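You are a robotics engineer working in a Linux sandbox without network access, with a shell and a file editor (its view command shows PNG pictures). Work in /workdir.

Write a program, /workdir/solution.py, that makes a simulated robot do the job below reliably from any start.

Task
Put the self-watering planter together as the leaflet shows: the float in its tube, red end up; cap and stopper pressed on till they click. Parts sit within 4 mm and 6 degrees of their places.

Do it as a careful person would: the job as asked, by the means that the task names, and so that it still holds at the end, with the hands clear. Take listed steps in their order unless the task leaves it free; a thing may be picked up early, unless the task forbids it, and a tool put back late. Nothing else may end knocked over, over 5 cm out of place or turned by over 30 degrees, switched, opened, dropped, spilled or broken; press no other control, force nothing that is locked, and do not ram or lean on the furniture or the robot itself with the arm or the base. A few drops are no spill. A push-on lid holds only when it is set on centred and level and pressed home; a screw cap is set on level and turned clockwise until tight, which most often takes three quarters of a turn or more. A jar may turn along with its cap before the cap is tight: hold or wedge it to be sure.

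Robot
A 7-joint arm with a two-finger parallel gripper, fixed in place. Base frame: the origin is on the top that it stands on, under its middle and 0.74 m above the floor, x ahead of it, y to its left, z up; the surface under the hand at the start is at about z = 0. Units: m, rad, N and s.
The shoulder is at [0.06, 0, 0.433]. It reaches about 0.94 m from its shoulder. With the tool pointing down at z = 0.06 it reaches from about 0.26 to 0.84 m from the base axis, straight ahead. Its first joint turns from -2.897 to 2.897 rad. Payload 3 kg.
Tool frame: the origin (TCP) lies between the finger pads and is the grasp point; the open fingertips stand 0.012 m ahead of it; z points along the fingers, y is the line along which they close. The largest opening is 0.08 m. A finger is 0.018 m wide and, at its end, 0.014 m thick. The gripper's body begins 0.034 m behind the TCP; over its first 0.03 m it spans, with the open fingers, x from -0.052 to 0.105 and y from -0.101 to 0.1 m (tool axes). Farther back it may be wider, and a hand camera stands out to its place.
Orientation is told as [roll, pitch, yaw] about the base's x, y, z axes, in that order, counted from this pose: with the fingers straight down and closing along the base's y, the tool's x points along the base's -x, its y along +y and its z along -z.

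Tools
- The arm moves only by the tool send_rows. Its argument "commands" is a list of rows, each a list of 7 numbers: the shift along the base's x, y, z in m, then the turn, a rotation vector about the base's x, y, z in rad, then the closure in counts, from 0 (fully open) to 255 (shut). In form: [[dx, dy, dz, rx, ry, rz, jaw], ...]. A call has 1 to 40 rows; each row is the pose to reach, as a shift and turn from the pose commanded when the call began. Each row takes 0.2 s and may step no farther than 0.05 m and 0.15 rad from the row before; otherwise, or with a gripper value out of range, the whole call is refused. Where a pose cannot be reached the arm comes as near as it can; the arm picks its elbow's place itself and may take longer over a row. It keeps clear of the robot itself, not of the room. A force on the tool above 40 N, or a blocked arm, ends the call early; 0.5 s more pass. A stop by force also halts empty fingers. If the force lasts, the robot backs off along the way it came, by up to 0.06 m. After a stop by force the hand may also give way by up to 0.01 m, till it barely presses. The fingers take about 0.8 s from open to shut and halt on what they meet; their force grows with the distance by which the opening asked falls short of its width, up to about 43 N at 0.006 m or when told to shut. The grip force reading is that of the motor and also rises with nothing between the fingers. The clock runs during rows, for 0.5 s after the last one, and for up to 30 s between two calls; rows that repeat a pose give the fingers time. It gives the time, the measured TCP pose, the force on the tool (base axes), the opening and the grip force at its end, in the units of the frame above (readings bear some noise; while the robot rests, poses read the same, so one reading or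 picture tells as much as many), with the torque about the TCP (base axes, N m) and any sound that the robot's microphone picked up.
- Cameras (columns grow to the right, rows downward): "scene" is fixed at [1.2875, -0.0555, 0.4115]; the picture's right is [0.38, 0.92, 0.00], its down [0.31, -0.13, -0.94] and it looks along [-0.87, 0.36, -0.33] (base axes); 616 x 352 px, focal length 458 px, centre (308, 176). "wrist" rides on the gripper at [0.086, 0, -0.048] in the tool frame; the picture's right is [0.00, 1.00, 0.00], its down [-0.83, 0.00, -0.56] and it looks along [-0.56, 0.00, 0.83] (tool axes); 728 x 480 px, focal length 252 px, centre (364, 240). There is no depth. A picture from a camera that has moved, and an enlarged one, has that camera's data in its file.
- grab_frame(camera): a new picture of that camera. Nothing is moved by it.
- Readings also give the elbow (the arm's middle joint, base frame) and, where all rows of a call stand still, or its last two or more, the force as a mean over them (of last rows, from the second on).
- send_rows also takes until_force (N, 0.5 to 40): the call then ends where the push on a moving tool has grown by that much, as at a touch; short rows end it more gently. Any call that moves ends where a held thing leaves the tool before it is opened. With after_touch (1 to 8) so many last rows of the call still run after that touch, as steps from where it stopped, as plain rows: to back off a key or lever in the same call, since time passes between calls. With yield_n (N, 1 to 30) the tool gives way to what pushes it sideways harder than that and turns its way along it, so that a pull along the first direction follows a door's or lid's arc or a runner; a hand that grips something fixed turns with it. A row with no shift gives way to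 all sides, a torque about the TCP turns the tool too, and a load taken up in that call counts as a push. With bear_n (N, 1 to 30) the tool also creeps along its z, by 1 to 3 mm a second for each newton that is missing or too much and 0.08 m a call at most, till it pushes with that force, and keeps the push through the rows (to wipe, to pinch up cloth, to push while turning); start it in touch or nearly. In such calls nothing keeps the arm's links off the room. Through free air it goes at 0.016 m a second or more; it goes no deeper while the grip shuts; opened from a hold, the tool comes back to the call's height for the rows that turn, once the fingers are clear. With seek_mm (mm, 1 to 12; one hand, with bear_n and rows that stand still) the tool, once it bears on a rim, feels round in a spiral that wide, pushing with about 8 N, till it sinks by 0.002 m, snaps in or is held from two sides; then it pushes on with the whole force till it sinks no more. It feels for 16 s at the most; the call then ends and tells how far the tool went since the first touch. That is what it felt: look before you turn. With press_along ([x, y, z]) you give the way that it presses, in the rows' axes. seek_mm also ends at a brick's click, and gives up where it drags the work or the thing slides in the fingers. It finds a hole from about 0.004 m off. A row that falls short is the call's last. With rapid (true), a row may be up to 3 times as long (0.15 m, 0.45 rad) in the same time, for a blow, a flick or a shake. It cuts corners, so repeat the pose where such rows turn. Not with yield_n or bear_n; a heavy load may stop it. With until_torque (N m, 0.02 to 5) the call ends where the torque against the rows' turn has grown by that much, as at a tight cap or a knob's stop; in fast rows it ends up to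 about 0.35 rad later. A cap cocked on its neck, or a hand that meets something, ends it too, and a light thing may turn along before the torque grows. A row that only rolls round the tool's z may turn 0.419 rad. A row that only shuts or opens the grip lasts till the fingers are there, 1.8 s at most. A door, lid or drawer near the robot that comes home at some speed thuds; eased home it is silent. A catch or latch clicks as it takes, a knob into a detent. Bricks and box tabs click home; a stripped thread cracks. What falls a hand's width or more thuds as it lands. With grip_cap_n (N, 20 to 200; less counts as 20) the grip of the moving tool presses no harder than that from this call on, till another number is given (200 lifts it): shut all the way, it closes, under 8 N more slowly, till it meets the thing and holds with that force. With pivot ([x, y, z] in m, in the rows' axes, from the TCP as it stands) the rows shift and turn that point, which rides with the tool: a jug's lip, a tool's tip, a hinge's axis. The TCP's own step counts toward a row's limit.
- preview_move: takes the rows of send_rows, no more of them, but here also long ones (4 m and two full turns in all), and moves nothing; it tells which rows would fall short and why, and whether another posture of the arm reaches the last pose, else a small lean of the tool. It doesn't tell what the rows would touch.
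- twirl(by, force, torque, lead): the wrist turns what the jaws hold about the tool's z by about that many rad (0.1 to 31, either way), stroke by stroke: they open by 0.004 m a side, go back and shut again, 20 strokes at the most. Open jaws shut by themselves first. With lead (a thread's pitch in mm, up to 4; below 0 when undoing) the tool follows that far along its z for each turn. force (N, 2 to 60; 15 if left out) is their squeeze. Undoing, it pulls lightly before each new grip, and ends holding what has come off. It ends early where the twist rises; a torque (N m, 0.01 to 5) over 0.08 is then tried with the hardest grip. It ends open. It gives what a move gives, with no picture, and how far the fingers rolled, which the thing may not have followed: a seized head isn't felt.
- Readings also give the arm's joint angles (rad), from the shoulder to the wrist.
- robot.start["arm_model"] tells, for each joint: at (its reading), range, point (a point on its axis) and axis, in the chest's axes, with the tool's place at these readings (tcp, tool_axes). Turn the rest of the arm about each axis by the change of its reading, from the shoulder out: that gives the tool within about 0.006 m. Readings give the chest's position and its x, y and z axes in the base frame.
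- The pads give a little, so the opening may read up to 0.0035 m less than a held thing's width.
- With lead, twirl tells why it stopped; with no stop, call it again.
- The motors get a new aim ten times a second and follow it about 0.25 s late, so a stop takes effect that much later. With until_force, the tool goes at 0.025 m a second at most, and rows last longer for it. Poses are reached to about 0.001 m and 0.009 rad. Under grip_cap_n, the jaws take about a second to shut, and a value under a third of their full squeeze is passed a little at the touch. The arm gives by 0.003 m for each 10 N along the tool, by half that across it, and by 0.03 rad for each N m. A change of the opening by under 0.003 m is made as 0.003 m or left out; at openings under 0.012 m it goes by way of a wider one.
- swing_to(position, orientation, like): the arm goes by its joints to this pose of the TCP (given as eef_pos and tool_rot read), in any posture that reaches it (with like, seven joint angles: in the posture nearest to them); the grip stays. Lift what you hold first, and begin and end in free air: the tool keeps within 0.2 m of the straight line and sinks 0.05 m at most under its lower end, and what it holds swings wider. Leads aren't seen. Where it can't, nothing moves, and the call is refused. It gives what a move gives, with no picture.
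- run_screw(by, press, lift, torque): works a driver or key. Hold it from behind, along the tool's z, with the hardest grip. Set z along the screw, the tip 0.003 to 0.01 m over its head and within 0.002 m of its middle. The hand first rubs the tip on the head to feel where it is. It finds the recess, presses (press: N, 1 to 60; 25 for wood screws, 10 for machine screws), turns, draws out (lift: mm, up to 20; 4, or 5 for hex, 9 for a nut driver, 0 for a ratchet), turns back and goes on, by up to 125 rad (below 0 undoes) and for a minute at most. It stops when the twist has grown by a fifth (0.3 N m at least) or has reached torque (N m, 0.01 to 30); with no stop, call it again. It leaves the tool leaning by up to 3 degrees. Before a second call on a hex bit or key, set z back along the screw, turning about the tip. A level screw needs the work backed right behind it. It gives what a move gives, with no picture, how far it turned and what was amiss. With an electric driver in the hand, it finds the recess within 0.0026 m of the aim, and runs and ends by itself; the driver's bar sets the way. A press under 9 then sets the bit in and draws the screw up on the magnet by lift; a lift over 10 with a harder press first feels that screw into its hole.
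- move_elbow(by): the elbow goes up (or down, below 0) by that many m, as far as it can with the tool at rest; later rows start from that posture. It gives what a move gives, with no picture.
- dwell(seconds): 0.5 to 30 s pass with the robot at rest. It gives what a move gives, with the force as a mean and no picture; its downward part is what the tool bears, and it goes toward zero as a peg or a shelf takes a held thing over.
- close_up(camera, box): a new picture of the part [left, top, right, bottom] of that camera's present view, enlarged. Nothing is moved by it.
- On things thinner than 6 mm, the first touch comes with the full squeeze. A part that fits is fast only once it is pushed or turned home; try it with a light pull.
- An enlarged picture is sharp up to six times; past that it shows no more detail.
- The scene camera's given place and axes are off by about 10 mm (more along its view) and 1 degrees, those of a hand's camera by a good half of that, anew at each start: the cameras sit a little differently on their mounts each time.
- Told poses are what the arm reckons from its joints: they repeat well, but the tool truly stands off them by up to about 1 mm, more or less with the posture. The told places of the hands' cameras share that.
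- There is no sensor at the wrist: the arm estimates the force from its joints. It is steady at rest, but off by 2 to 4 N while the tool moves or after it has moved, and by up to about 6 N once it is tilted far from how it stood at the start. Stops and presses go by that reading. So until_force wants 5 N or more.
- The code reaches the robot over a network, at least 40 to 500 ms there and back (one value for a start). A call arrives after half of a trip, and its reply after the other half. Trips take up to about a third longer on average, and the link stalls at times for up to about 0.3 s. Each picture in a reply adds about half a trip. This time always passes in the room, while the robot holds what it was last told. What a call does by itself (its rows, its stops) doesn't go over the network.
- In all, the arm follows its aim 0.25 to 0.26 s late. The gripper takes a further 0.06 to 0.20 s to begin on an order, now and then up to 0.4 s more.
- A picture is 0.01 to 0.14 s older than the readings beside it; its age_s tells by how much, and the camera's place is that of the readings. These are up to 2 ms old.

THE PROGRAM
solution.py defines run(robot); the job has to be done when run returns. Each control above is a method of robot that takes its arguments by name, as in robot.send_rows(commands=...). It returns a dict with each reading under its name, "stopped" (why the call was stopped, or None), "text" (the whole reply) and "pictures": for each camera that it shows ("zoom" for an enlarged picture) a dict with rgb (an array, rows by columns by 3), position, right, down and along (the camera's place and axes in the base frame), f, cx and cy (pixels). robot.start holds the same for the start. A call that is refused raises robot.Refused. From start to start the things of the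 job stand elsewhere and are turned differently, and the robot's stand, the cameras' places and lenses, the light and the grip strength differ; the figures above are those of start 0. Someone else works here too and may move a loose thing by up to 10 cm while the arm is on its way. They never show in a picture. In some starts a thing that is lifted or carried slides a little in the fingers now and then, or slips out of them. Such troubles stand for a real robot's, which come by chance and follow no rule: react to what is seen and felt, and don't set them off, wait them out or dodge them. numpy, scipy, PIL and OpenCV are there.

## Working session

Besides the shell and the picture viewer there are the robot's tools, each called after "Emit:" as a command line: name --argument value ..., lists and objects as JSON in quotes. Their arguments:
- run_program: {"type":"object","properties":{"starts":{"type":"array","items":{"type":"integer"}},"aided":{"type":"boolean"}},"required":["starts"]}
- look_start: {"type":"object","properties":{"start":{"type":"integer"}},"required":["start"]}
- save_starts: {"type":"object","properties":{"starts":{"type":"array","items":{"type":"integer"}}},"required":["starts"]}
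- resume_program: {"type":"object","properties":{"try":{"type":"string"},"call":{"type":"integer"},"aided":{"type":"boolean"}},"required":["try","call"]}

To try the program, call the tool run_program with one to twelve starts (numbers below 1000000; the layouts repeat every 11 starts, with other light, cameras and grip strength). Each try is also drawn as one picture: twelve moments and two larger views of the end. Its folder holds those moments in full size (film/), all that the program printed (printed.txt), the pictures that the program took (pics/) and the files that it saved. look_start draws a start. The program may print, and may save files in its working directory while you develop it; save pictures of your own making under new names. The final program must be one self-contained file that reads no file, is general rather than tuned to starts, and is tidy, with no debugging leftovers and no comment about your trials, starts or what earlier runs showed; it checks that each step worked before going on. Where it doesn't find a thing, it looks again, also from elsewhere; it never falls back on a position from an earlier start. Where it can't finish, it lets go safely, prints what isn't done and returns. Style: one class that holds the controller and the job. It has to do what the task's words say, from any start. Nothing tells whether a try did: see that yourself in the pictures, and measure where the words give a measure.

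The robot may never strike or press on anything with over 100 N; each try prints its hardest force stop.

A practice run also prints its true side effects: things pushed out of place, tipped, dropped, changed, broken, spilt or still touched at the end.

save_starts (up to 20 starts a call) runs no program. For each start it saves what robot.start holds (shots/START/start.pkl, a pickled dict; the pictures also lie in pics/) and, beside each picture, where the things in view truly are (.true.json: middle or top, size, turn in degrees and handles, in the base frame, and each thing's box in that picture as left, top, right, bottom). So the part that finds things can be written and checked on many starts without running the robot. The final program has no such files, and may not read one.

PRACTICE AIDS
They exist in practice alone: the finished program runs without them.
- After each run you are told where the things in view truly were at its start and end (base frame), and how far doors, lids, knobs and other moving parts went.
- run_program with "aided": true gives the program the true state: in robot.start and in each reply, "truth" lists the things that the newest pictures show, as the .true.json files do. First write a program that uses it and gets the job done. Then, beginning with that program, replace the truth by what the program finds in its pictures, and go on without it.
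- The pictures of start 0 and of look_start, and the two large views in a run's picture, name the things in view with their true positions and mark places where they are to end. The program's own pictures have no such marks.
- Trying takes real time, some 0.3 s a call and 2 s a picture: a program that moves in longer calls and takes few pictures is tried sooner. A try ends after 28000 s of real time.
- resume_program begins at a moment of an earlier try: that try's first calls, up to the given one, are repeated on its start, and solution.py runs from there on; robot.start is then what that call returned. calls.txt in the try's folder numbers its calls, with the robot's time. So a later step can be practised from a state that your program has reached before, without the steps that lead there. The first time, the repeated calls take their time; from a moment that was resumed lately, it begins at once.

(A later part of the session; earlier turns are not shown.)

```bash
cd /workdir; sed -n 330,420p src/c_vision.py; sed -n 1,330p src/d_job.py
```

```text
def snug(views, looks, place):
    """The place in which a part best fills its colours, at any level and attitude along the first view's line of sight."""
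    rng, core, count = np.random.default_rng(0), looks.solids[0][0].mean(0), 1500
    middle, eye = apply(place, core), views[0].eye[:3, 3]
    middles = eye + (middle - eye) * (rng.uniform(0.003, 0.12, (count, 1)) - eye[2]) / (middle - eye)[2]
    turns = Rotation.from_matrix([place[:3, :3]] * count)
    for _ in range(14):
        sizes = 10 ** rng.uniform(-1.5, 0, (2, count, 1)) * (np.arange(count) > 50)[:, None]
        middles = middles + sizes[0] * rng.normal(0, 4 * search_step(looks), (count, 3))
        turns = Rotation.from_rotvec(sizes[1] * rng.normal(0, 0.4 if looks.holes else 2, (count, 3))) * turns
        best = np.resize(np.argsort(-fill(views, looks, middles, turns))[:100], count)
        middles, turns = middles[best], turns[best]
    return frame(middles[0], turns[0].as_matrix()) @ frame(-core)


def locate(views, looks, hints):
    """(support, place) of a find that is fitted to several views: resting as a hint has it, or else freely."""
    fits = [(0.0, align(views, looks, place, (0.005, 0.005, 0, 0, 0, 0.1 * (looks.symmetry or tilt(place) > 0.5)), 0.006))
            for place in hints]
    free, core = snug(views, looks, hints[0]), frame(looks.solids[0][0].mean(0))
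    for flip in (0,) if looks.holes else (0, np.pi):
        start = free @ core @ frame(axes=turn([0, flip, 0])) @ np.linalg.inv(core)
        fits.append((0.06, align(views, looks, start, (0.004, 0.004, 0.004, 0.1, 0.1, 0.1), 1.5 * search_step(looks))))
    quality, place = max(((np.mean([support(view, looks, place) for view in views]) - handicap, place)
                          for handicap, place in fits), key=lambda entry: entry[0])
    return quality, right_way(views, looks, place)


def pad_terms(view, reach):
    """The misfits of the open pads' tips and outer edges, and how a motion of the camera changes them."""
    bare = SimpleNamespace(**{**vars(view), 'depth': view.depth + 9})
    misfit, points, gradient = edge_terms(bare, OPEN_PADS, view.tool, reach)
    crisp = (abs(local(view.tool, points)) > PAD_CORNER - [-1, 1e-5, 1e-5]).any(1)
    return misfit[crisp], -motion_terms(points, gradient, view.eye)[crisp]


def calibrate(sightings, mount):
    """Fits the camera's mount to the open fingers and to things, with their places; sightings are (thing, its views)."""
    give = np.concatenate([[0.005] * 3, [0.01] * 3] + [
        [0.01, 0.01, 0.0001, 0, 0, 0.05 if thing.part.symmetry else 0] for thing, _ in sightings])
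    moved = np.zeros(len(give))
    for reach in (0.012, 0.008, 0.005, 0.003, 0.002, 0.001, 0.001):
        terms, misfits = [], []
        for index, (thing, views) in enumerate(sightings, 1):
            for view in views:
                view.eye = view.told @ mount
                misfit, points, gradient = edge_terms(view, thing.part, thing.place, reach)
                rows = np.zeros((len(misfit), len(give)))
                rows[:, :6] = -motion_terms(points, gradient, view.eye)
                rows[:, 6 * index:6 * index + 6] = motion_terms(points, gradient, thing.place)
                terms.append(rows)
                misfits.append(misfit)
        for misfit, rows in (pad_terms(view, reach) for view in sightings[0][1]):
            terms.append(np.pad(rows, ((0, 0), (0, len(give) - 6))))
            misfits.append(misfit)
        misfit = np.concatenate(misfits)
        step = robust_step(np.vstack(terms), misfit, give, moved, max(0.5, 1.5 * np.median(abs(misfit))))
        moved += step
        mount = mount @ frame(step[:3], turn(step[3:6]))
        for (thing, _), own in zip(sightings, step[6:].reshape(-1, 6)):
            thing.place = nudged(thing.place, thing.place, own)
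    return mount


def raised_points(first, second):
    """Points of textured things that stand above the table, from two views side by side."""
    greys = [np.clip(view.rgb.mean(-1), 0, 255).astype(np.uint8) for view in (first, second)]
    clear = [cv2.resize((view.depth > 8).astype(np.uint8), greys[0].shape[::-1]) for view in (first, second)]
    sift = cv2.SIFT_create(contrastThreshold=0.015, edgeThreshold=15)
    (spots_a, marks_a), (spots_b, marks_b) = map(sift.detectAndCompute, greys, clear)
    if min(len(spots_a), len(spots_b)) < 2 or norm(second.eye[:3, 3] - first.eye[:3, 3]) < 0.03:
        return np.zeros((0, 3))
    pairs = [a for a, b in cv2.BFMatcher().knnMatch(marks_a, marks_b, k=2) if a.distance < 0.75 * b.distance]
    ray_a = rays(first, np.reshape([spots_a[pair.queryIdx].pt for pair in pairs], (-1, 2)))
    ray_b = rays(second, np.reshape([spots_b[pair.trainIdx].pt for pair in pairs], (-1, 2)))
    base, across = second.eye[:3, 3] - first.eye[:3, 3], np.cross(ray_a, ray_b)
    depth = (np.cross(base, ray_b) * across).sum(1) / (norm(across) ** 2 + 1e-12)
    miss = abs(across @ base) / (norm(across) + 1e-12)
    points = first.eye[:3, 3] + depth[:, None] * ray_a
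    points = points[(depth > 0.1) & (depth < 0.7) & (miss < 0.006 * depth) & (points[:, 2] > 0.02)]
    return points[cKDTree(points).query_ball_point(points, 0.03, return_length=True) > 3]


# ---------------------------------------------------------------- the job

POSE_SCALE = np.array([1, 1, 1, 0.15, 0.15, 0.15])
LEAST_RELEASE_COST = 1.0
FEELING_SPOTS = np.vstack([np.zeros(3), ring(0.0017, 0, count=6), ring(0.0033, 0, count=12)])


def thing(number, kind):
    """place is where it was last known to be; carrier is what it is built into."""
    return SimpleNamespace(number=number, part=kind, looks=kind, place=None, carrier=None, missing=True)


def seat(kind, carrier, offset, depth=0.0, drop=(0, 0), clicks=False, rest=np.eye(4)):
    """Where a part goes in its carrier's frame, how deep it goes in, and from how far above it may be let go.

    Without a carrier it is a place on the table, where the part is to lie as rest tells.
    """
    return SimpleNamespace(part=kind, carrier=carrier, offset=frame(offset), depth=depth, drop=drop, clicks=clicks,
                           rest=rest)


def seat_place(target, spin=0.0):
    place = target.offset @ upright(0, 0, 0, spin) @ target.rest
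    return target.carrier.place @ place if target.carrier else place


def askew(place, target):
    """How far a part at a place is turned in its seat."""
    symmetry = target.carrier and target.part.symmetry
    return wrap(heading(place) - heading(seat_place(target)), symmetry) if symmetry else 0.0


class PlanterAssembler:
    def __init__(self, robot):
        self.robot = robot
        self.reading = robot.start
        self.pose = self.measured_pose(None)
        self.jaw = 0.0
        self.clicked = False
        picture = robot.start['pictures']['wrist']
        self.gains = colour_cast(picture['rgb'])
        self.mount = np.eye(4)
        self.camera = np.linalg.inv(tool_frame(self.pose)) @ make_view(picture, 1, self.mount).told
        self.things = [thing(*entry) for entry in enumerate((TROUGH, DECK, STOPPER, CAP, FLOAT, BOARD, TUBE,
                                                             BASKET, BASKET, SEEDLING, SEEDLING))]
        self.trough, self.deck, self.stopper, self.cap, self.float, self.board, self.tube = self.things[:7]
        self.clutter = np.zeros((0, 3))
        self.row = np.eye(4)
        self.bumps = []
        self.lowest = 0.0
        self.held = None
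        self.grasp = None
        self.width = None

    # ------------------------------------------------------------ moving

    def measured_pose(self, yaw):
        return pose_of(tool_frame(np.r_[self.reading['eef_pos'], self.reading['tool_rot'][::-1]]), yaw)

    def rows_to(self, poses):
        start, rows, before = tool_frame(self.pose), [], np.zeros(3)
        for tool in map(tool_frame, poses):
            rotvec = Rotation.from_matrix(tool[:3, :3] @ start[:3, :3].T).as_rotvec()
            laps = [rotvec * (1 + lap * 2 * np.pi / (norm(rotvec) + 1e-9)) for lap in (0, -1, 1)]
            before = min(laps, key=lambda option: norm(option - before))
            rows.append([float(value) for value in (*(tool[:3, 3] - start[:3, 3]), *before, self.jaw)])
        return rows

    def send(self, poses, **options):
        """One call of rows; True where the hand got to the last pose, with its load if it had one."""
        self.reading = self.robot.send_rows(commands=self.rows_to(poses), **options)
        self.clicked |= any(sound in str(self.reading.get('heard')) for sound in ('snap', 'click'))
        self.pose = self.measured_pose(self.pose[3])
        arrived = not self.reading['stopped'] and norm((self.pose - poses[-1]) * POSE_SCALE) < 0.008
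        if self.held and self.reading['finger_gap'] < 0.5 * self.width:
            self.held.place, self.held.missing, self.held = self.load_place(), True, None
            return False
        return arrived

    def move(self, poses, step=0.04, **options):
        """Goes through the poses, halting briefly at corners; False where it was stopped."""
        legs = [self.pose, *poses]
        rows = []
        for index, (a, b) in enumerate(itertools.pairwise(legs)):
            rows += spread([a, b], step, 0.12)
            ahead = (legs[index + 2] - b)[:3] if index + 2 < len(legs) else (a - b)[:3]
            if ahead @ (b - a)[:3] < 0.7 * norm(ahead) * norm((b - a)[:3]):
                rows.append(b)
        while rows:
            count = min(40, int((np.cumsum(abs(np.diff([self.pose, *rows], axis=0))[:, 3:].sum(1)) < 2.8).sum()))
            if not self.send(rows[:count], **options):
                return False
            rows = rows[count:]
        return True

    def follow(self, route):
        """Takes a route through free air; where the arm meets something, it backs off and shuns that place."""
        path, load = spread([self.pose, *route], 0.01, 0.05), self.held
        if self.move(route, 0.02 if load else 0.045):
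            return True
        if self.reading['stopped'] and self.held is load:
            index = int(np.argmin(norm((path - self.pose) * POSE_SCALE)))
            self.bumps.append(path[min(index + 2, len(path) - 1)])
            self.move([path[max(index - 6, 0)]], 0.02)
        return False

    def creep(self, pose, step, force):
        """Goes toward a pose till it touches something; a stop counts only once a second start gets no farther."""
        load = self.held
        for attempt in range(4):
            before = self.pose
            if self.move([before, pose], step, until_force=force) or self.held is not load:
                return
            if attempt and norm((self.pose - before)[:3]) < 0.002 or norm((self.pose - pose)[:3]) < 0.005:
                return

    def grip(self, opening):
        self.jaw = float(255 * (1 - min(opening, 0.08) / 0.08))
        self.send([self.pose])

    def in_reach(self, poses):
        try:
            return not self.robot.preview_move(commands=self.rows_to(poses)).get('would fall short')
        except self.robot.Refused:
            return False

    def load_place(self):
        return tool_frame(self.pose) @ self.grasp

    # ------------------------------------------------------------ planning

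    def strain(self, pose):
        """As strain, but out of bounds too where the wrist would touch something, or where the arm has met something."""
        wrist = balls([arm_joints(pose)[1]], WRIST_RADIUS)
        barred = norm(self.clutter - wrist[:, :3]).min(initial=wrist[0, 2]) < WRIST_RADIUS
        if wrist[0, 2] < 0.14 + WRIST_RADIUS:
            barred |= any(distance(item.place, item.part.bounds, wrist, 0.06) < 0 for item in self.things
                          if not item.missing and item is not self.held)
        return strain(pose, self.row) + 2 * (barred or any(norm((pose - bump) * POSE_SCALE) < 0.04 for bump in self.bumps))

    def obstacles(self, without=(), near=None):
        points = np.vstack([ROBOT_SKIN] + [apply(item.place, item.part.skin) for item in self.things
                                           if not item.missing and item not in (*without, self.held)])
        points = np.vstack([balls(points, 0.0), balls(self.clutter, 0.015)])
        return points if near is None else points[norm(points[:, :3] - near[:3]) < 0.33]

    def bodies(self, opening, load=None):
        """load: (part, its frame in the tool's) of what the hand carries."""
        return hand_bodies(opening, self.camera) + ([(load[1], load[0].bounds)] if load else [])

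    def ground(self, point):
        """The level of what lies under a point."""
        tops = [(self.board, 0.009)] + [(self.deck, 0.063)] * bool(self.deck.carrier)
        return max([0.0] + [level for item, level in tops if not item.missing
                            and (abs(local(item.place, point[:3])) < item.part.bounds[0, 1])[:2].all()])

    def routes(self, start, goal, opening, load=None, without=()):
        """Ways between two poses, up, round and down, that keep clear of everything."""
        obstacles, hand, loaded = self.obstacles(without), self.bodies(opening), self.bodies(opening, load)
        least, bound = max(goal[2], self.lowest), max(1, self.strain(start) + 0.1)
        base = max(start[2], least)
        above, below = np.arange(base, max(base, 0.4) + 0.01, 0.015 if load else 0.03), np.arange(least, base - 0.03, 0.03)
        ceiling = next((z for z in np.arange(start[2], 0.5, 0.02)
                        if self.strain(np.r_[start[:2], z + 0.02, start[3:]]) >= bound), np.inf)
        for heights, (detour, straighten) in itertools.product((above, below), ((0, 0), (1, 0), (1, 1))):
            for height in heights:
                ends = [np.r_[pose[:2], height, pose[3:]] for pose in (start, goal)]
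                middle = sweep(*(eased(end, straighten) for end in ends)) if detour else sweep(*ends)[1:-1]
                ends[0][2] = min(height, ceiling)
                level = [ends[0], *middle, ends[1]]
                legs = (([ends[0], *level], loaded, 0.012), ([start, ends[0]], loaded if height < base else hand, -0.001),
                        ([ends[1], goal], loaded, -0.001))
                if all(self.strain(pose) < bound and clearance(pose, bodies, obstacles) > room
                       for leg, bodies, room in legs for pose in spread(leg, 0.02, 0.15)):
                    yield [*level, goal]
                    break

    def route_to(self, goal, then=()):
        """A way to a pose after which the arm can also follow the poses in then, or None."""
        routes = self.routes(self.pose, goal, self.reading['finger_gap'], self.held and (self.held.part, self.grasp))
        return next((route for route in routes if self.in_reach([*route, *then])), None)

    def approaches(self, pose, bodies, obstacles, floor=True):
        """(clearance, direction) of the better of two ways to leave a pose: straight up, or back along the fingers."""
        least = clearance(pose, bodies, obstacles, 0.012, floor)
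        if least < 0.001:
            return least, UP
        ways = []
        for way in (UP, -tool_frame(pose)[:3, 2]):
            ways.append((min(least, *(clearance(shifted(pose, way * back), bodies, obstacles, 0.012)
                                      for back in (0.012, 0.026, 0.04, 0.055, 0.07))), way))
            if ways[-1][0] > least - 0.001:
                break
        return max(ways, key=lambda entry: entry[0])

    def holds(self, item):
        """The ways to take a thing, each with a cost."""
        kind, found = item.part, []
        obstacles, others = (self.obstacles(without, item.place[:3, 3]) for without in ([], [item]))
        for hold in grips(kind, item.place, self.ground(apply(item.place, kind.middle))):
            effort = self.strain(hold.pose)
            for spare in (0.018, 0.009) if effort < 1 else ():
                opening = min(hold.span + spare, 0.08)
                room, way = self.approaches(hold.pose, self.bodies(opening), obstacles)
                if room > 0.001:
                    room = clearance(hold.pose, self.bodies(opening), others, 0.012)
                    cost = (hold.cost + 3 * effort ** 2 + 30 * (0.018 - spare) + 0.012 / (room + 0.001)
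                            + 0.1 * abs(hold.pose[3] - self.pose[3]))
                    found.append(SimpleNamespace(**{**vars(hold), 'cost': cost}, opening=opening, way=way, release=None,
                                                 hover=shifted(hold.pose, 0.055 * way)))
                    if room > 0.008:
                        break
        return found

    def releases(self, item, grasp, width, target, yaw):
        """The ways to put a thing that is held so into its seat, the cheapest first; yaw is the hand's before."""
        kind, found = item.part, []
        obstacles = self.obstacles([item], seat_place(target)[:3, 3])
        drops = np.linspace(*target.drop, min(int(np.ptp(target.drop) / 0.003), 6) + 1)
        for spin in np.arange(48) * np.pi / 24 if kind is not DECK or not target.carrier else [0]:
            place = seat_place(target, spin)
            home = pose_of(place @ np.linalg.inv(grasp))
            if abs(home[4:]).max() > 1.2 or self.strain(home) > 1:
                continue
            if not target.carrier and distance(place, kind.bounds, obstacles) < 0.012:
                continue
            for drop, spare in itertools.product(drops, (0.018, 0.007) if kind is SEEDLING else (0.007,)):
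                pose, bodies = shifted(home, drop * UP), self.bodies(width + spare)
                room = clearance(pose, bodies, obstacles, 0.012)
                if room > 0.0015:
                    own = [balls(apply(tool_frame(at) @ grasp, kind.skin), -0.001) for at in (pose, home)]
                    free, way = self.approaches(pose, bodies, np.vstack([obstacles, *own]))
                    if free > 0.001:
                        cost = (3 * self.strain(pose) ** 2 + 0.012 / (room + 0.001) + 100 * (drop - drops[0])
                                + 0.25 * abs(pose[3] - yaw) + 2 * (abs(askew(place, target)) > 0.1))
                        found.append(SimpleNamespace(pose=pose, way=way, spin=spin, drop=drop, opening=width + spare,
                                                     hover=shifted(home, (target.depth + 0.025) * UP), cost=cost))
                        break
        return sorted(found, key=lambda release: release.cost)

    def way_out(self, item, hold):
        """Poses that lift a grasped thing, out from under the robot's plate if need be; or None."""
        pose = hold.pose
        if item.part is not DECK:
            return [shifted(pose, 0.035 * UP)]
        obstacles, loaded = self.obstacles([item], pose), self.bodies(hold.width, (item.part, hold.grasp))
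        raised = shifted(pose, 0.014 * UP)
        if norm(self.trough.place[:2, 3] - pose[:2]) < 0.1:
            return [shifted(pose, 0.05 * UP)]
        for reach, swing, angle in itertools.product(np.arange(0, 0.13, 0.015), (0, -0.4, 0.4), np.arange(12) * np.pi / 6):
            out = raised + [reach * np.cos(angle), reach * np.sin(angle), 0, swing, 0, 0]
            lift = [raised, out, shifted(out, 0.085 * UP)]
            if all(self.strain(step) < 1 and clearance(step, loaded, obstacles) > room
                   for leg, room in ((lift[1:], 0.008), (lift[:2], 0.001)) for step in spread(leg, 0.015, 0.1)):
                return lift
        return None

    def plan(self, item, target, holds):
        """The cheapest hold with which the arm can take a thing to its seat, with the way there; or None."""
        holds, known, tries = [copy.copy(hold) for hold in holds], {}, 0
        while holds and tries < 30:
            hold = min(holds, key=lambda option: option.cost)
            if hold.release is None:
                key = tuple(hold.grasp[:3].round(3).flat)
                if key not in known:
                    known[key] = self.releases(item, hold.grasp, hold.width, target, hold.pose[3])
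                if known[key]:
                    hold.release = known[key][0]
                    hold.cost += hold.release.cost - LEAST_RELEASE_COST
                    continue
            else:
                tries, hold.target = tries + 1, target
                if self.complete(item, hold):
                    return hold
                for other in holds:
                    other.cost += 1.5 * (norm((other.pose - hold.pose)[3:5] * [1, 2]) < 0.3)
            holds = [other for other in holds if other is not hold]
        return None

    def complete(self, item, hold):
        """Finds the ways to a hold and from there to its release; False where the arm can't follow any."""
        hold.lift = self.way_out(item, hold)
        if hold.lift:
            onward = self.routes(hold.lift[-1], hold.release.hover, hold.width, (item.part, hold.grasp), [item])
            for hold.route, carry in zip(self.routes(self.pose, hold.hover, hold.opening), itertools.cycle(onward)):
                if self.in_reach([*hold.route, hold.pose, *hold.lift, *carry, hold.release.pose]):
                    return True
        return False

    def plan_tow(self, hole):
        """A way to drag the lying deck by a hole to a free place, where the hand has room to take its neck; or None."""
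        place, bodies, others = self.deck.place, self.bodies(0.08), self.obstacles([self.deck])
        goals = np.reshape([target.offset[:2, 3] for target in self.free_seats(self.deck)], (-1, 2))

        def judge(cell, path):
            where = apply(place, [hole, 0, 0])[:2] + 0.012 * cell[:2]
            pose = pose_of(tool_frame(hooked(*where, *0.12 * cell[2:])), path[-1].pose[3] if path else None)
            deck = towed(path[-1].deck if path else place, hole, where)
            if not 0.3 < abs(pose[5]) < 0.65 or self.strain(pose) > 0.9 or clearance(pose, bodies, others[:0]) < 0.001:
                return None
            room = clearance(pose, bodies, others, floor=False) if path else self.approaches(pose, bodies, others, False)[0]
            if room < 0.007 or distance(deck, DECK.bounds, others) < -0.006:
                return None
            left = norm(goals - where).min(initial=9)
            return left - 2 * room, SimpleNamespace(pose=pose, deck=deck, done=left < 0.04)

        starts = list(itertools.product([0], [0], range(52), range(-3, 4), (-5, -4, -3, 3, 4, 5)))
        paths = (path for path in best_first(starts, judge, 15000) if path[-1].done and len(path) > 2)
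        for path in itertools.islice(paths, 20):
            pose, *drag = (step.pose for step in path)
            (_, way), (room, back) = (self.approaches(at, bodies, others, False) for at in (pose, drag[-1]))
            route = room > 0.007 and self.route_to(shifted(pose, 0.055 * way), [pose, *drag[::5], drag[-1]])
            if route:
                return SimpleNamespace(pose=pose, hover=route[-1], route=route, lift=drag, way=back, opening=0.08,
                                       target=None, spot=[hole, 0, 0], end=path[-1].deck)
        return None

    def plan_shove(self, item):
        """A way to push a lying thing into the open with the shut fingers, along its axis if it can be; or None."""
        skin, bodies = apply(item.place, item.part.skin), self.bodies(0)
        everything, others = (self.obstacles(without, item.place[:3, 3]) for without in ([], [item]))
        floor = self.ground(skin.mean(0))
        walls = others[others[:, 2] > floor + 0.005]
        around, tight = cKDTree(walls[:, :2]), min(distance(item.place, item.part.bounds, walls), 0) - 0.004
        ways = []
        for angle in np.arctan2(item.place[1, 2], item.place[0, 2]) + np.arange(12) * np.pi / 6:
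            way, best = turn(angle * UP)[:, 0], (0, 0)
            for reach in np.arange(0.01, 0.13, 0.01):
```

```bash
cd /workdir; sed -n 330,640p src/d_job.py
```

```text
            for reach in np.arange(0.01, 0.13, 0.01):
                if distance(frame(reach * way) @ item.place, item.part.bounds, walls) < tight:
                    break
                room = np.quantile(around.query((skin + reach * way)[:, :2])[0], 0.8)
                far = max(0, norm((skin.mean(0) + reach * way - SHOULDER)[:2]) - 0.62)
                best = max(best, (0.3 + min(room, 0.09) - 0.1 * reach - far, reach))
            if best[1] > 0.015:
                ways.append((best[0] + 0.05 * abs(way @ item.place[:3, 2]) ** 4, best[1] + 0.006, way))
        for _, reach, way in sorted(ways, key=lambda entry: -entry[0]):
            options = []
            for angles in itertools.product(np.arange(24) * np.pi / 12, (0, 0.3, -0.3, 0.6), (0, 0.3, -0.3)):
                pose = pose_of(tool_frame(shoving(skin, way, floor, *angles)))
                path = spread([pose, shifted(pose, reach * way)], 0.02, 1)
                if max(self.strain(pose), self.strain(path[-1])) < 1:
                    room, back = self.approaches(pose, bodies, everything)
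                    if room > 0.001 and all(clearance(step, bodies, others, 0.012) > 0.001 for step in path):
                        options.append((self.strain(pose) + abs(pose[4:]).sum() + 0.005 / room, pose, path[-1], back))
            for _, pose, end, back in sorted(options, key=lambda option: option[0])[:10]:
                room, out = self.approaches(end, bodies, others)
                route = room > 0.001 and self.route_to(shifted(pose, 0.055 * back), [pose, end])
                if route:
                    return SimpleNamespace(pose=pose, hover=route[-1], route=route, lift=[end], way=out, opening=0,
                                           target=None, spot=item.part.middle, end=frame((reach - 0.006) * way) @ item.place)
        return None

    def plans(self, item, target):
        """Holds for a thing: to take it to its seat, if one is given, else to bring it to where it can be taken better."""
        holds, asides = self.holds(item), [] if item.carrier else self.free_seats(item)
        if tilt(item.place) > 0.5:
            yield from (self.plan(item, aside, holds) for aside in asides if tilt(aside.rest) < 0.1)
        direct = target and self.plan(item, target, holds)
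        if item is self.deck and item.place[2, 3] < 0.003 and not (direct and direct.cost < 7):
            yield from map(self.plan_tow, (GAUGE_HOLE, BASKET_HOLES[1]))
        yield direct
        yield from (self.plan(item, aside, holds) for aside in asides if tilt(item.place) < 0.5 or tilt(aside.rest) > 0.1)

    def hindrances(self, item):
        """The loose things that are in the way of a thing's grips, first those that bar the most."""
        loose = [other for other in self.things if other.part.stances and not other.carrier and not other.missing]
        fixed = self.obstacles(loose, item.place[:3, 3])
        holds = [(hold.pose, self.bodies(hold.span + 0.009))
                 for hold in grips(item.part, item.place, self.ground(apply(item.place, item.part.middle)))]
        holds = [hold for hold in holds if self.strain(hold[0]) < 1 and self.approaches(*hold, fixed)[0] > 0.001]
        counts = [sum(self.approaches(*hold, balls(apply(other.place, other.part.skin), 0.0))[0] < 0.002 for hold in holds)
                  if other is not item and norm(other.place[:3, 3] - item.place[:3, 3]) < 0.2 else 0 for other in loose]
        return [loose[index] for index in np.argsort(counts)[::-1] if counts[index]]

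    def free_seats(self, item):
        """Places on the bare table before the row to put a thing down: nearer to upright if it can be, else as it lay."""
        around = cKDTree(self.obstacles([item])[:, :2])
        middle = local(self.row, self.trough.place[:3, 3])[0]
        points = [apply(self.row, [middle + along, -0.19, 0]) for along in np.arange(-0.3, 0.5, 0.025)]
        points = sorted((point for point in points if around.query(point[:2])[0] > 0.085),
                        key=lambda point: abs(norm((point - SHOULDER)[:2]) - 0.47))
        points = points[:1] + [point for point in points if norm(point - points[0]) > 0.07][:1]
        rests = [np.eye(4)]
        if tilt(item.place) > 2.3:
            rests = [on_side(item.part, side) for side in (1, -1)] + [laid(item.part, angle) for angle in (1.9, -1.9)]
        if tilt(item.place) > 0.3:
            rests.append(grounded(item.part, canonical(item.part, item.place)[:3, :3]))
        return [seat(item.part, None, point, 0.01, (0, 0.009), rest=rest) for rest in rests for point in points]

    # ------------------------------------------------------------ looking

    def look(self, around=None):
        """A picture of the wrist camera, enlarged to the given points if there are any."""
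        tool = tool_frame(self.pose)
        if around is None:
            picture = self.robot.grab_frame(camera='wrist')['pictures']['wrist']
        else:
            whole = self.robot.start['pictures']['wrist']
            size = np.array(whole['rgb'].shape[1::-1])
            pixels = project(SimpleNamespace(eye=tool @ self.camera @ self.mount, f=whole['f'], centre=size / 2), around)
            low, high = np.clip(pixels.min(0) - 25, 0, size - 120), np.clip(pixels.max(0) + 25, 120, size)
            picture = self.robot.close_up(camera='wrist', box=[int(edge) for edge in (*low, *high)])['pictures']['zoom']
        view = make_view(picture, self.gains, self.mount)
        view.tool = tool
        return screened(view, [(tool, finger_boxes(self.reading['finger_gap'])), (np.eye(4), [MOUNTING_PLATE, POLE])])

    def hover_over(self, point, range_, yaw=None, lean=0.4):
        """Brings the camera to look at a point from about that far; that lean of the hand looks straight down."""
        sight = self.camera[:3, :3] @ np.array([0, -0.2, 0.98])
        obstacles, options = self.obstacles(), []
        bodies = self.bodies(0.08, self.held and (self.held.part, self.grasp))
        for angles in itertools.product(np.arange(24) * np.pi / 12, (0.4, 0.2, 0.0, -0.2, -0.4, 0.6)):
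            tool = tool_frame(np.array([0, 0, 0, *angles, 0]))
            tool[:3, 3] = point[:3] - apply(tool, self.camera[:3, 3] + range_ * sight)
            tool[2, 3] = max(tool[2, 3], self.lowest)
            pose = pose_of(tool)
            if self.strain(pose) < 0.8 and clearance(pose, bodies, obstacles, 0.04) > 0.03:
                turning = 0.25 * abs(pose[3] - self.pose[3]) if yaw is None else abs(wrap(pose[3] - yaw))
                options.append((2 * abs(pose[4] - lean) + self.strain(pose) + turning, pose))
        routes = (self.route_to(pose) for _, pose in sorted(options, key=lambda option: option[0])[:12])
        route = next(filter(None, routes), None)
        return route is not None and self.follow(route)

    def candidates(self, view, item, looks, rests, near, radius):
        """(support, place) of what resembles a thing in a view and is no other thing, the best first."""
        others = [other.place[:3, 3] for other in self.things
                  if other is not item and other.part is item.part and not other.missing]
        found = detect(view, looks, rests, near, radius, self.ground if looks.size[0] < 0.1 else lambda point: 0.0)
        return [(quality, place) for quality, place in found if all(norm(other - place[:3, 3]) > 0.025 for other in others)]

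    def adopt(self, view, item, near, radius):
        """Searches a view for a standing thing that isn't where it was, or hasn't been seen yet."""
        kind = item.part
        for quality, place in self.candidates(view, item, kind, standing(kind), near, radius)[:1]:
            if quality > kind.sure:
                item.place = settled(view, kind, place, self.ground(place[:3, 3]) if kind.size[0] < 0.1 else 0.0)
                item.missing = False
                return True
        return False

    def confirm(self, view, item):
        """Refines a loose thing's place; False where the view doesn't show it there."""
        spin = 0.1 if item.part.symmetry or tilt(item.place) > 0.5 else 0
        place = align([view], item.looks, item.place, (0.005, 0.005, 0, 0, 0, spin))
        seen = support(view, item.looks, place) > 0.6 * item.part.sure
        if seen:
            item.place = place
        return seen

    def refresh(self, view):
        """Brings the places of the loose things in a view up to date; returns those that it shows."""
        shown = []
        for item in self.things:
            if item.place is None or item.carrier or item is self.held or item.part in (TROUGH, BOARD):
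                continue
            if norm(item.place[:3, 3] - view.eye[:3, 3]) < 0.45 and outline(view, item.looks, item.place).share > 0.4:
                if not item.missing and self.confirm(view, item):
                    shown.append(item)
                elif item.missing or contrast(view, item.looks, item.place)[0] < 0.1:
                    if item.part is not TUBE and self.adopt(view, item, item.place[:3, 3], 0.13):
                        shown.append(item)
        return shown

    def stations(self):
        """Points of the table to look at: along the line of work that the scene camera shows, then all in reach."""
        picture = self.robot.grab_frame(camera='scene')['pictures']['scene']
        view = make_view(picture, colour_cast(picture['rgb']), np.eye(4))
        troughs = detect(view, TROUGH, standing(TROUGH), SHOULDER, 0.8)
        trough = troughs[0][1] if troughs else upright(*self.pose[:2], 0, azimuth(self.pose) + np.pi / 2)
        boards = [found for side in (-0.3, 0.3)
                  for found in detect(view, BOARD, standing(BOARD), apply(trough, [side, 0, 0]), 0.12)]
        quality, board = max(boards, key=lambda found: found[0], default=(0, None))
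        self.set_row(board if quality > BOARD.sure else trough, 0.02)
        along = self.row[:3, 0] * np.sign(self.row[:3, 0] @ (trough[:3, 3] - SHOULDER))
        yield from (trough[:3, 3] * [1, 1, 0] + side * along for side in (0, -0.3, 0.3))
        grid = [SHOULDER * [1, 1, 0] + turn(angle * UP)[:, 0] * radius
                for angle in np.arange(-2.2, 2.3, 0.55) for radius in (0.38, 0.65)]
        yield from sorted(grid, key=lambda point: norm(point - trough[:3, 3]))[:9]

    def set_row(self, place, margin=0.0):
        place = upright(*place[:2, 3], 0, heading(place) + np.pi * (local(place, SHOULDER)[1] > 0))
        self.row = place @ frame((0, -margin, 0))

    def survey(self):
        """Finds all things and what stands around them, and calibrates the camera on the way."""
        self.grip(0.08)
        pairs, views = [], []
        for count, point in enumerate(self.stations(), 1):
            self.lowest = 0.3
            if self.hover_over(point, 0.42):
                first = self.look()
                aside = [shifted(self.pose, side * tool_frame(self.pose)[:3, 1]) for side in (0.04, -0.04)]
                self.follow([min(aside, key=lambda pose: self.strain(pose) + local(self.row, pose[:3])[1])])
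                pairs.append((first, self.look()))
                views += pairs[-1]
                self.study(views, first)
            self.lowest = 0.0
            if count < 3:
                continue
            self.clutter = self.unexplained(pairs)
            if count == 3 or not any(item.missing for item in self.things):
                point = point if self.board.missing else self.board.place[:3, 3]
                for yaw in (1.6, 3.1):
                    if self.hover_over(point, 0.3, azimuth(point) + yaw):
                        views.append(self.look())
                        self.study(views, views[-1])
                self.clutter = self.unexplained(pairs)
            if not any(item.missing for item in self.things):
                return

    def study(self, views, view):
        """Looks for the things still missing in a new view, and fits the camera's mount to all that is known."""
        for item in self.things:
            if item.missing and item.part not in (BOARD, TUBE):
                self.adopt(view, item, view.eye[:3, 3], 0.35)
        if self.board.missing and not self.float.missing and self.adopt(view, self.board, self.float.place[:3, 3], 0.15):
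            self.board.place = min((self.board.place @ upright(0, 0, 0, flip) for flip in (0, np.pi)),
                                   key=lambda place: norm(apply(place, RACK[0]) - self.float.place[:3, 3]))
        if not self.board.missing:
            self.set_row(self.board.place)
            if self.tube.missing:
                self.adopt(view, self.tube, apply(self.board.place, TUBE_SOCKET), 0.015)
        known = [(item, [other for other in views if norm(other.eye[:3, 3] - item.place[:3, 3]) < 0.55] or [view])
                 for item in self.things if not item.missing]
        for item, near in known:
            if item.part not in (TROUGH, BOARD, DECK):
                level = self.ground(item.place[:3, 3])
                item.place = settled(near[-1], item.part, item.place, min(level, 0.009))
        sightings = [entry for entry in known if entry[0].part in (DECK, STOPPER, CAP, BASKET) or len(known) < 5]
        if sightings:
            self.mount = calibrate(sightings, self.mount)
        for other in views:
            other.eye = other.told @ self.mount
        for item, near in known:
            item.place = align(near, item.part, item.place, (0.01, 0.01, 0, 0, 0, 0.05 * bool(item.part.symmetry)), 0.008)

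    def unexplained(self, pairs):
        """The raised points in pairs of views that belong to no known thing, each with a column down to the table."""
        points = np.vstack([np.zeros((0, 3))] + [raised_points(*pair) for pair in pairs])
        known = np.vstack([ROBOT_SKIN] + [apply(item.place, item.part.skin) for item in self.things if not item.missing])
        points = points[cKDTree(known[:, :2]).query(points[:, :2])[0] > 0.04]
        columns = [points[points[:, 2] > drop] - drop * UP for drop in np.arange(0, 0.4, 0.025)]
        return np.unique(np.round(np.vstack(columns) / 0.012), axis=0) * 0.012

    def find(self, item):
        """Looks for a loose thing, however it lies: from above its last place, then from round about."""
        if item.place is None:
            self.survey()
            return not item.missing
        kind, last = item.part, apply(item.place, item.part.middle) * [1, 1, 0]
        item.missing, self.lowest, finds, tried = True, 0.16, [], []
        self.grip(0.08)
        for shift in ((0, 0), (0, -0.16), (0.16, 0), (-0.16, 0), (0, 0.1), (0.24, -0.22), (-0.24, -0.22)):
            point = last + self.row[:3, :2] @ shift
            if not self.hover_over(point, 0.3):
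                continue
            view = self.look_for(item)
            hints = [(quality, looks, place, apply(place, kind.middle)) for looks in (kind, *kind.astray)
                     for rests in (standing(kind), *fallen(kind))[:1 if kind.astray and looks is kind else None]
                     for quality, place in self.candidates(view, item, looks, rests, point, 0.2) if quality > 0.4 * kind.sure]
            hints = sorted((hint for hint in hints if all(norm(hint[3] - spot) > 0.02 for spot in tried)),
                           key=lambda hint: -hint[0])
            if hints:
                _, looks, _, point = hints[0]
                places = [hint[2] for hint in hints if hint[1] is looks and norm(hint[3] - point) < 0.05]
                finds.append((*locate([view, *self.side_views(item, point)], looks, places), looks))
                tried.append(point)
                if finds[-1][0] > 0.85 * kind.sure:
                    break
        quality, place, looks = max(finds, key=lambda find: find[0], default=(0, None, None))
        if quality > 0.6 * kind.sure:
            item.place, item.looks, item.missing = place, looks, False
        self.lowest = 0.0
        return not item.missing

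    def look_for(self, item, around=None):
        """A picture in which no other thing passes for this one."""
        others = [(other.part.seated if other.carrier else other.looks, other.place) for other in self.things
                  if other is not item and not other.missing]
        return blinded(self.look(around), {colour for _, colour in item.part.solids} & COLOURS.keys(), others)

    def side_views(self, item, point):
        """Two near pictures of a point, from different sides."""
        around = point + CUBE * (0.035 + item.part.bounds[0, 1].max()) * [1, 1, 0.3]
        yaws = sorted(azimuth(point) + np.array([-0.2, 1.8]), key=lambda yaw: abs(yaw - self.pose[3]))
        return [self.look_for(item, around) for yaw in yaws if self.hover_over(point, 0.22, yaw, 0.0)]

    def find_planter(self):
        """Measures the trough from above, by its deck once that is in; it looks farther where it was moved."""
        base = self.deck if self.deck.carrier else self.trough
        looks = base.part.seated
        for range_, yaw in ((0.25, None), (0.34, heading(base.place)), (0.3, heading(base.place) + np.pi)):
            if not self.hover_over(np.r_[base.place[:2, 3], 0.07], range_, yaw, max(self.pose[4], 0) if self.held else 0.4):
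                continue
            view = self.uncovered(self.look())
            place = align([view], looks, base.place, (0.005, 0.005, 0, 0, 0, 0.03))
            found = [(support(view, looks, place), place)]
            if found[0][0] < 0.7:
                level = base.place[2, 3]
                found += [(quality, settled(view, looks, place, level)) for quality, place in
                          detect(view, looks, standing(looks), base.place[:3, 3], 0.14, lambda point: level)]
            quality, place = max(found, key=lambda entry: entry[0])
            if quality > 0.5:
                place = place @ upright(0, 0, 0, np.pi * (abs(wrap(heading(place) - heading(base.place))) > np.pi / 2))
                if not self.held or norm(place[:3, 3] - base.place[:3, 3]) > 0.004:
                    self.shift_assembly(self.trough, place @ np.linalg.inv(base.place) @ self.trough.place)
                return True
        return False

    def uncovered(self, view):
        """The view, knowing what the load and the things built into the deck hide of it."""
        covers = [(item.place, item.part.bounds) for item in self.things if item.carrier and item is not self.deck]
        return screened(view, covers + ([(self.load_place(), self.held.part.bounds)] if self.held else []))

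    def shift_assembly(self, base, place):
        """Puts a thing at a new place, along with all that is built into it."""
        change = place @ np.linalg.inv(base.place)
        for item in self.things:
            if item.carrier is base:
                self.shift_assembly(item, change @ item.place)
        base.place = place

    def sight_planter(self, view):
        """False where a view tells that the planter was moved; once the deck is in, its place is refined as well."""
        view = self.uncovered(view)
        if not self.deck.carrier:
            return outline(view, TROUGH, self.trough.place).share < 0.15 or contrast(view, TROUGH, self.trough.place)[0] > 0.12
        place = align([view], DECK.seated, self.deck.place, (0.004, 0.004, 0, 0, 0, 0.02))
        line = outline(view, DECK.seated, place)
        seen = len(line.points) > 20 and support(view, DECK.seated, place) > 0.35 * min(1, line.share / 0.6)
        if seen:
            self.shift_assembly(self.deck, place)
        return seen

    def sight_load(self, view):
        """Measures how the held thing lies: it may slide and swing between the pads, and turn about its own axis."""
        kind, tool, place = self.held.part, tool_frame(self.pose), self.load_place()
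        forward = np.cross(tool[:3, 1], place[:3, 2])
```

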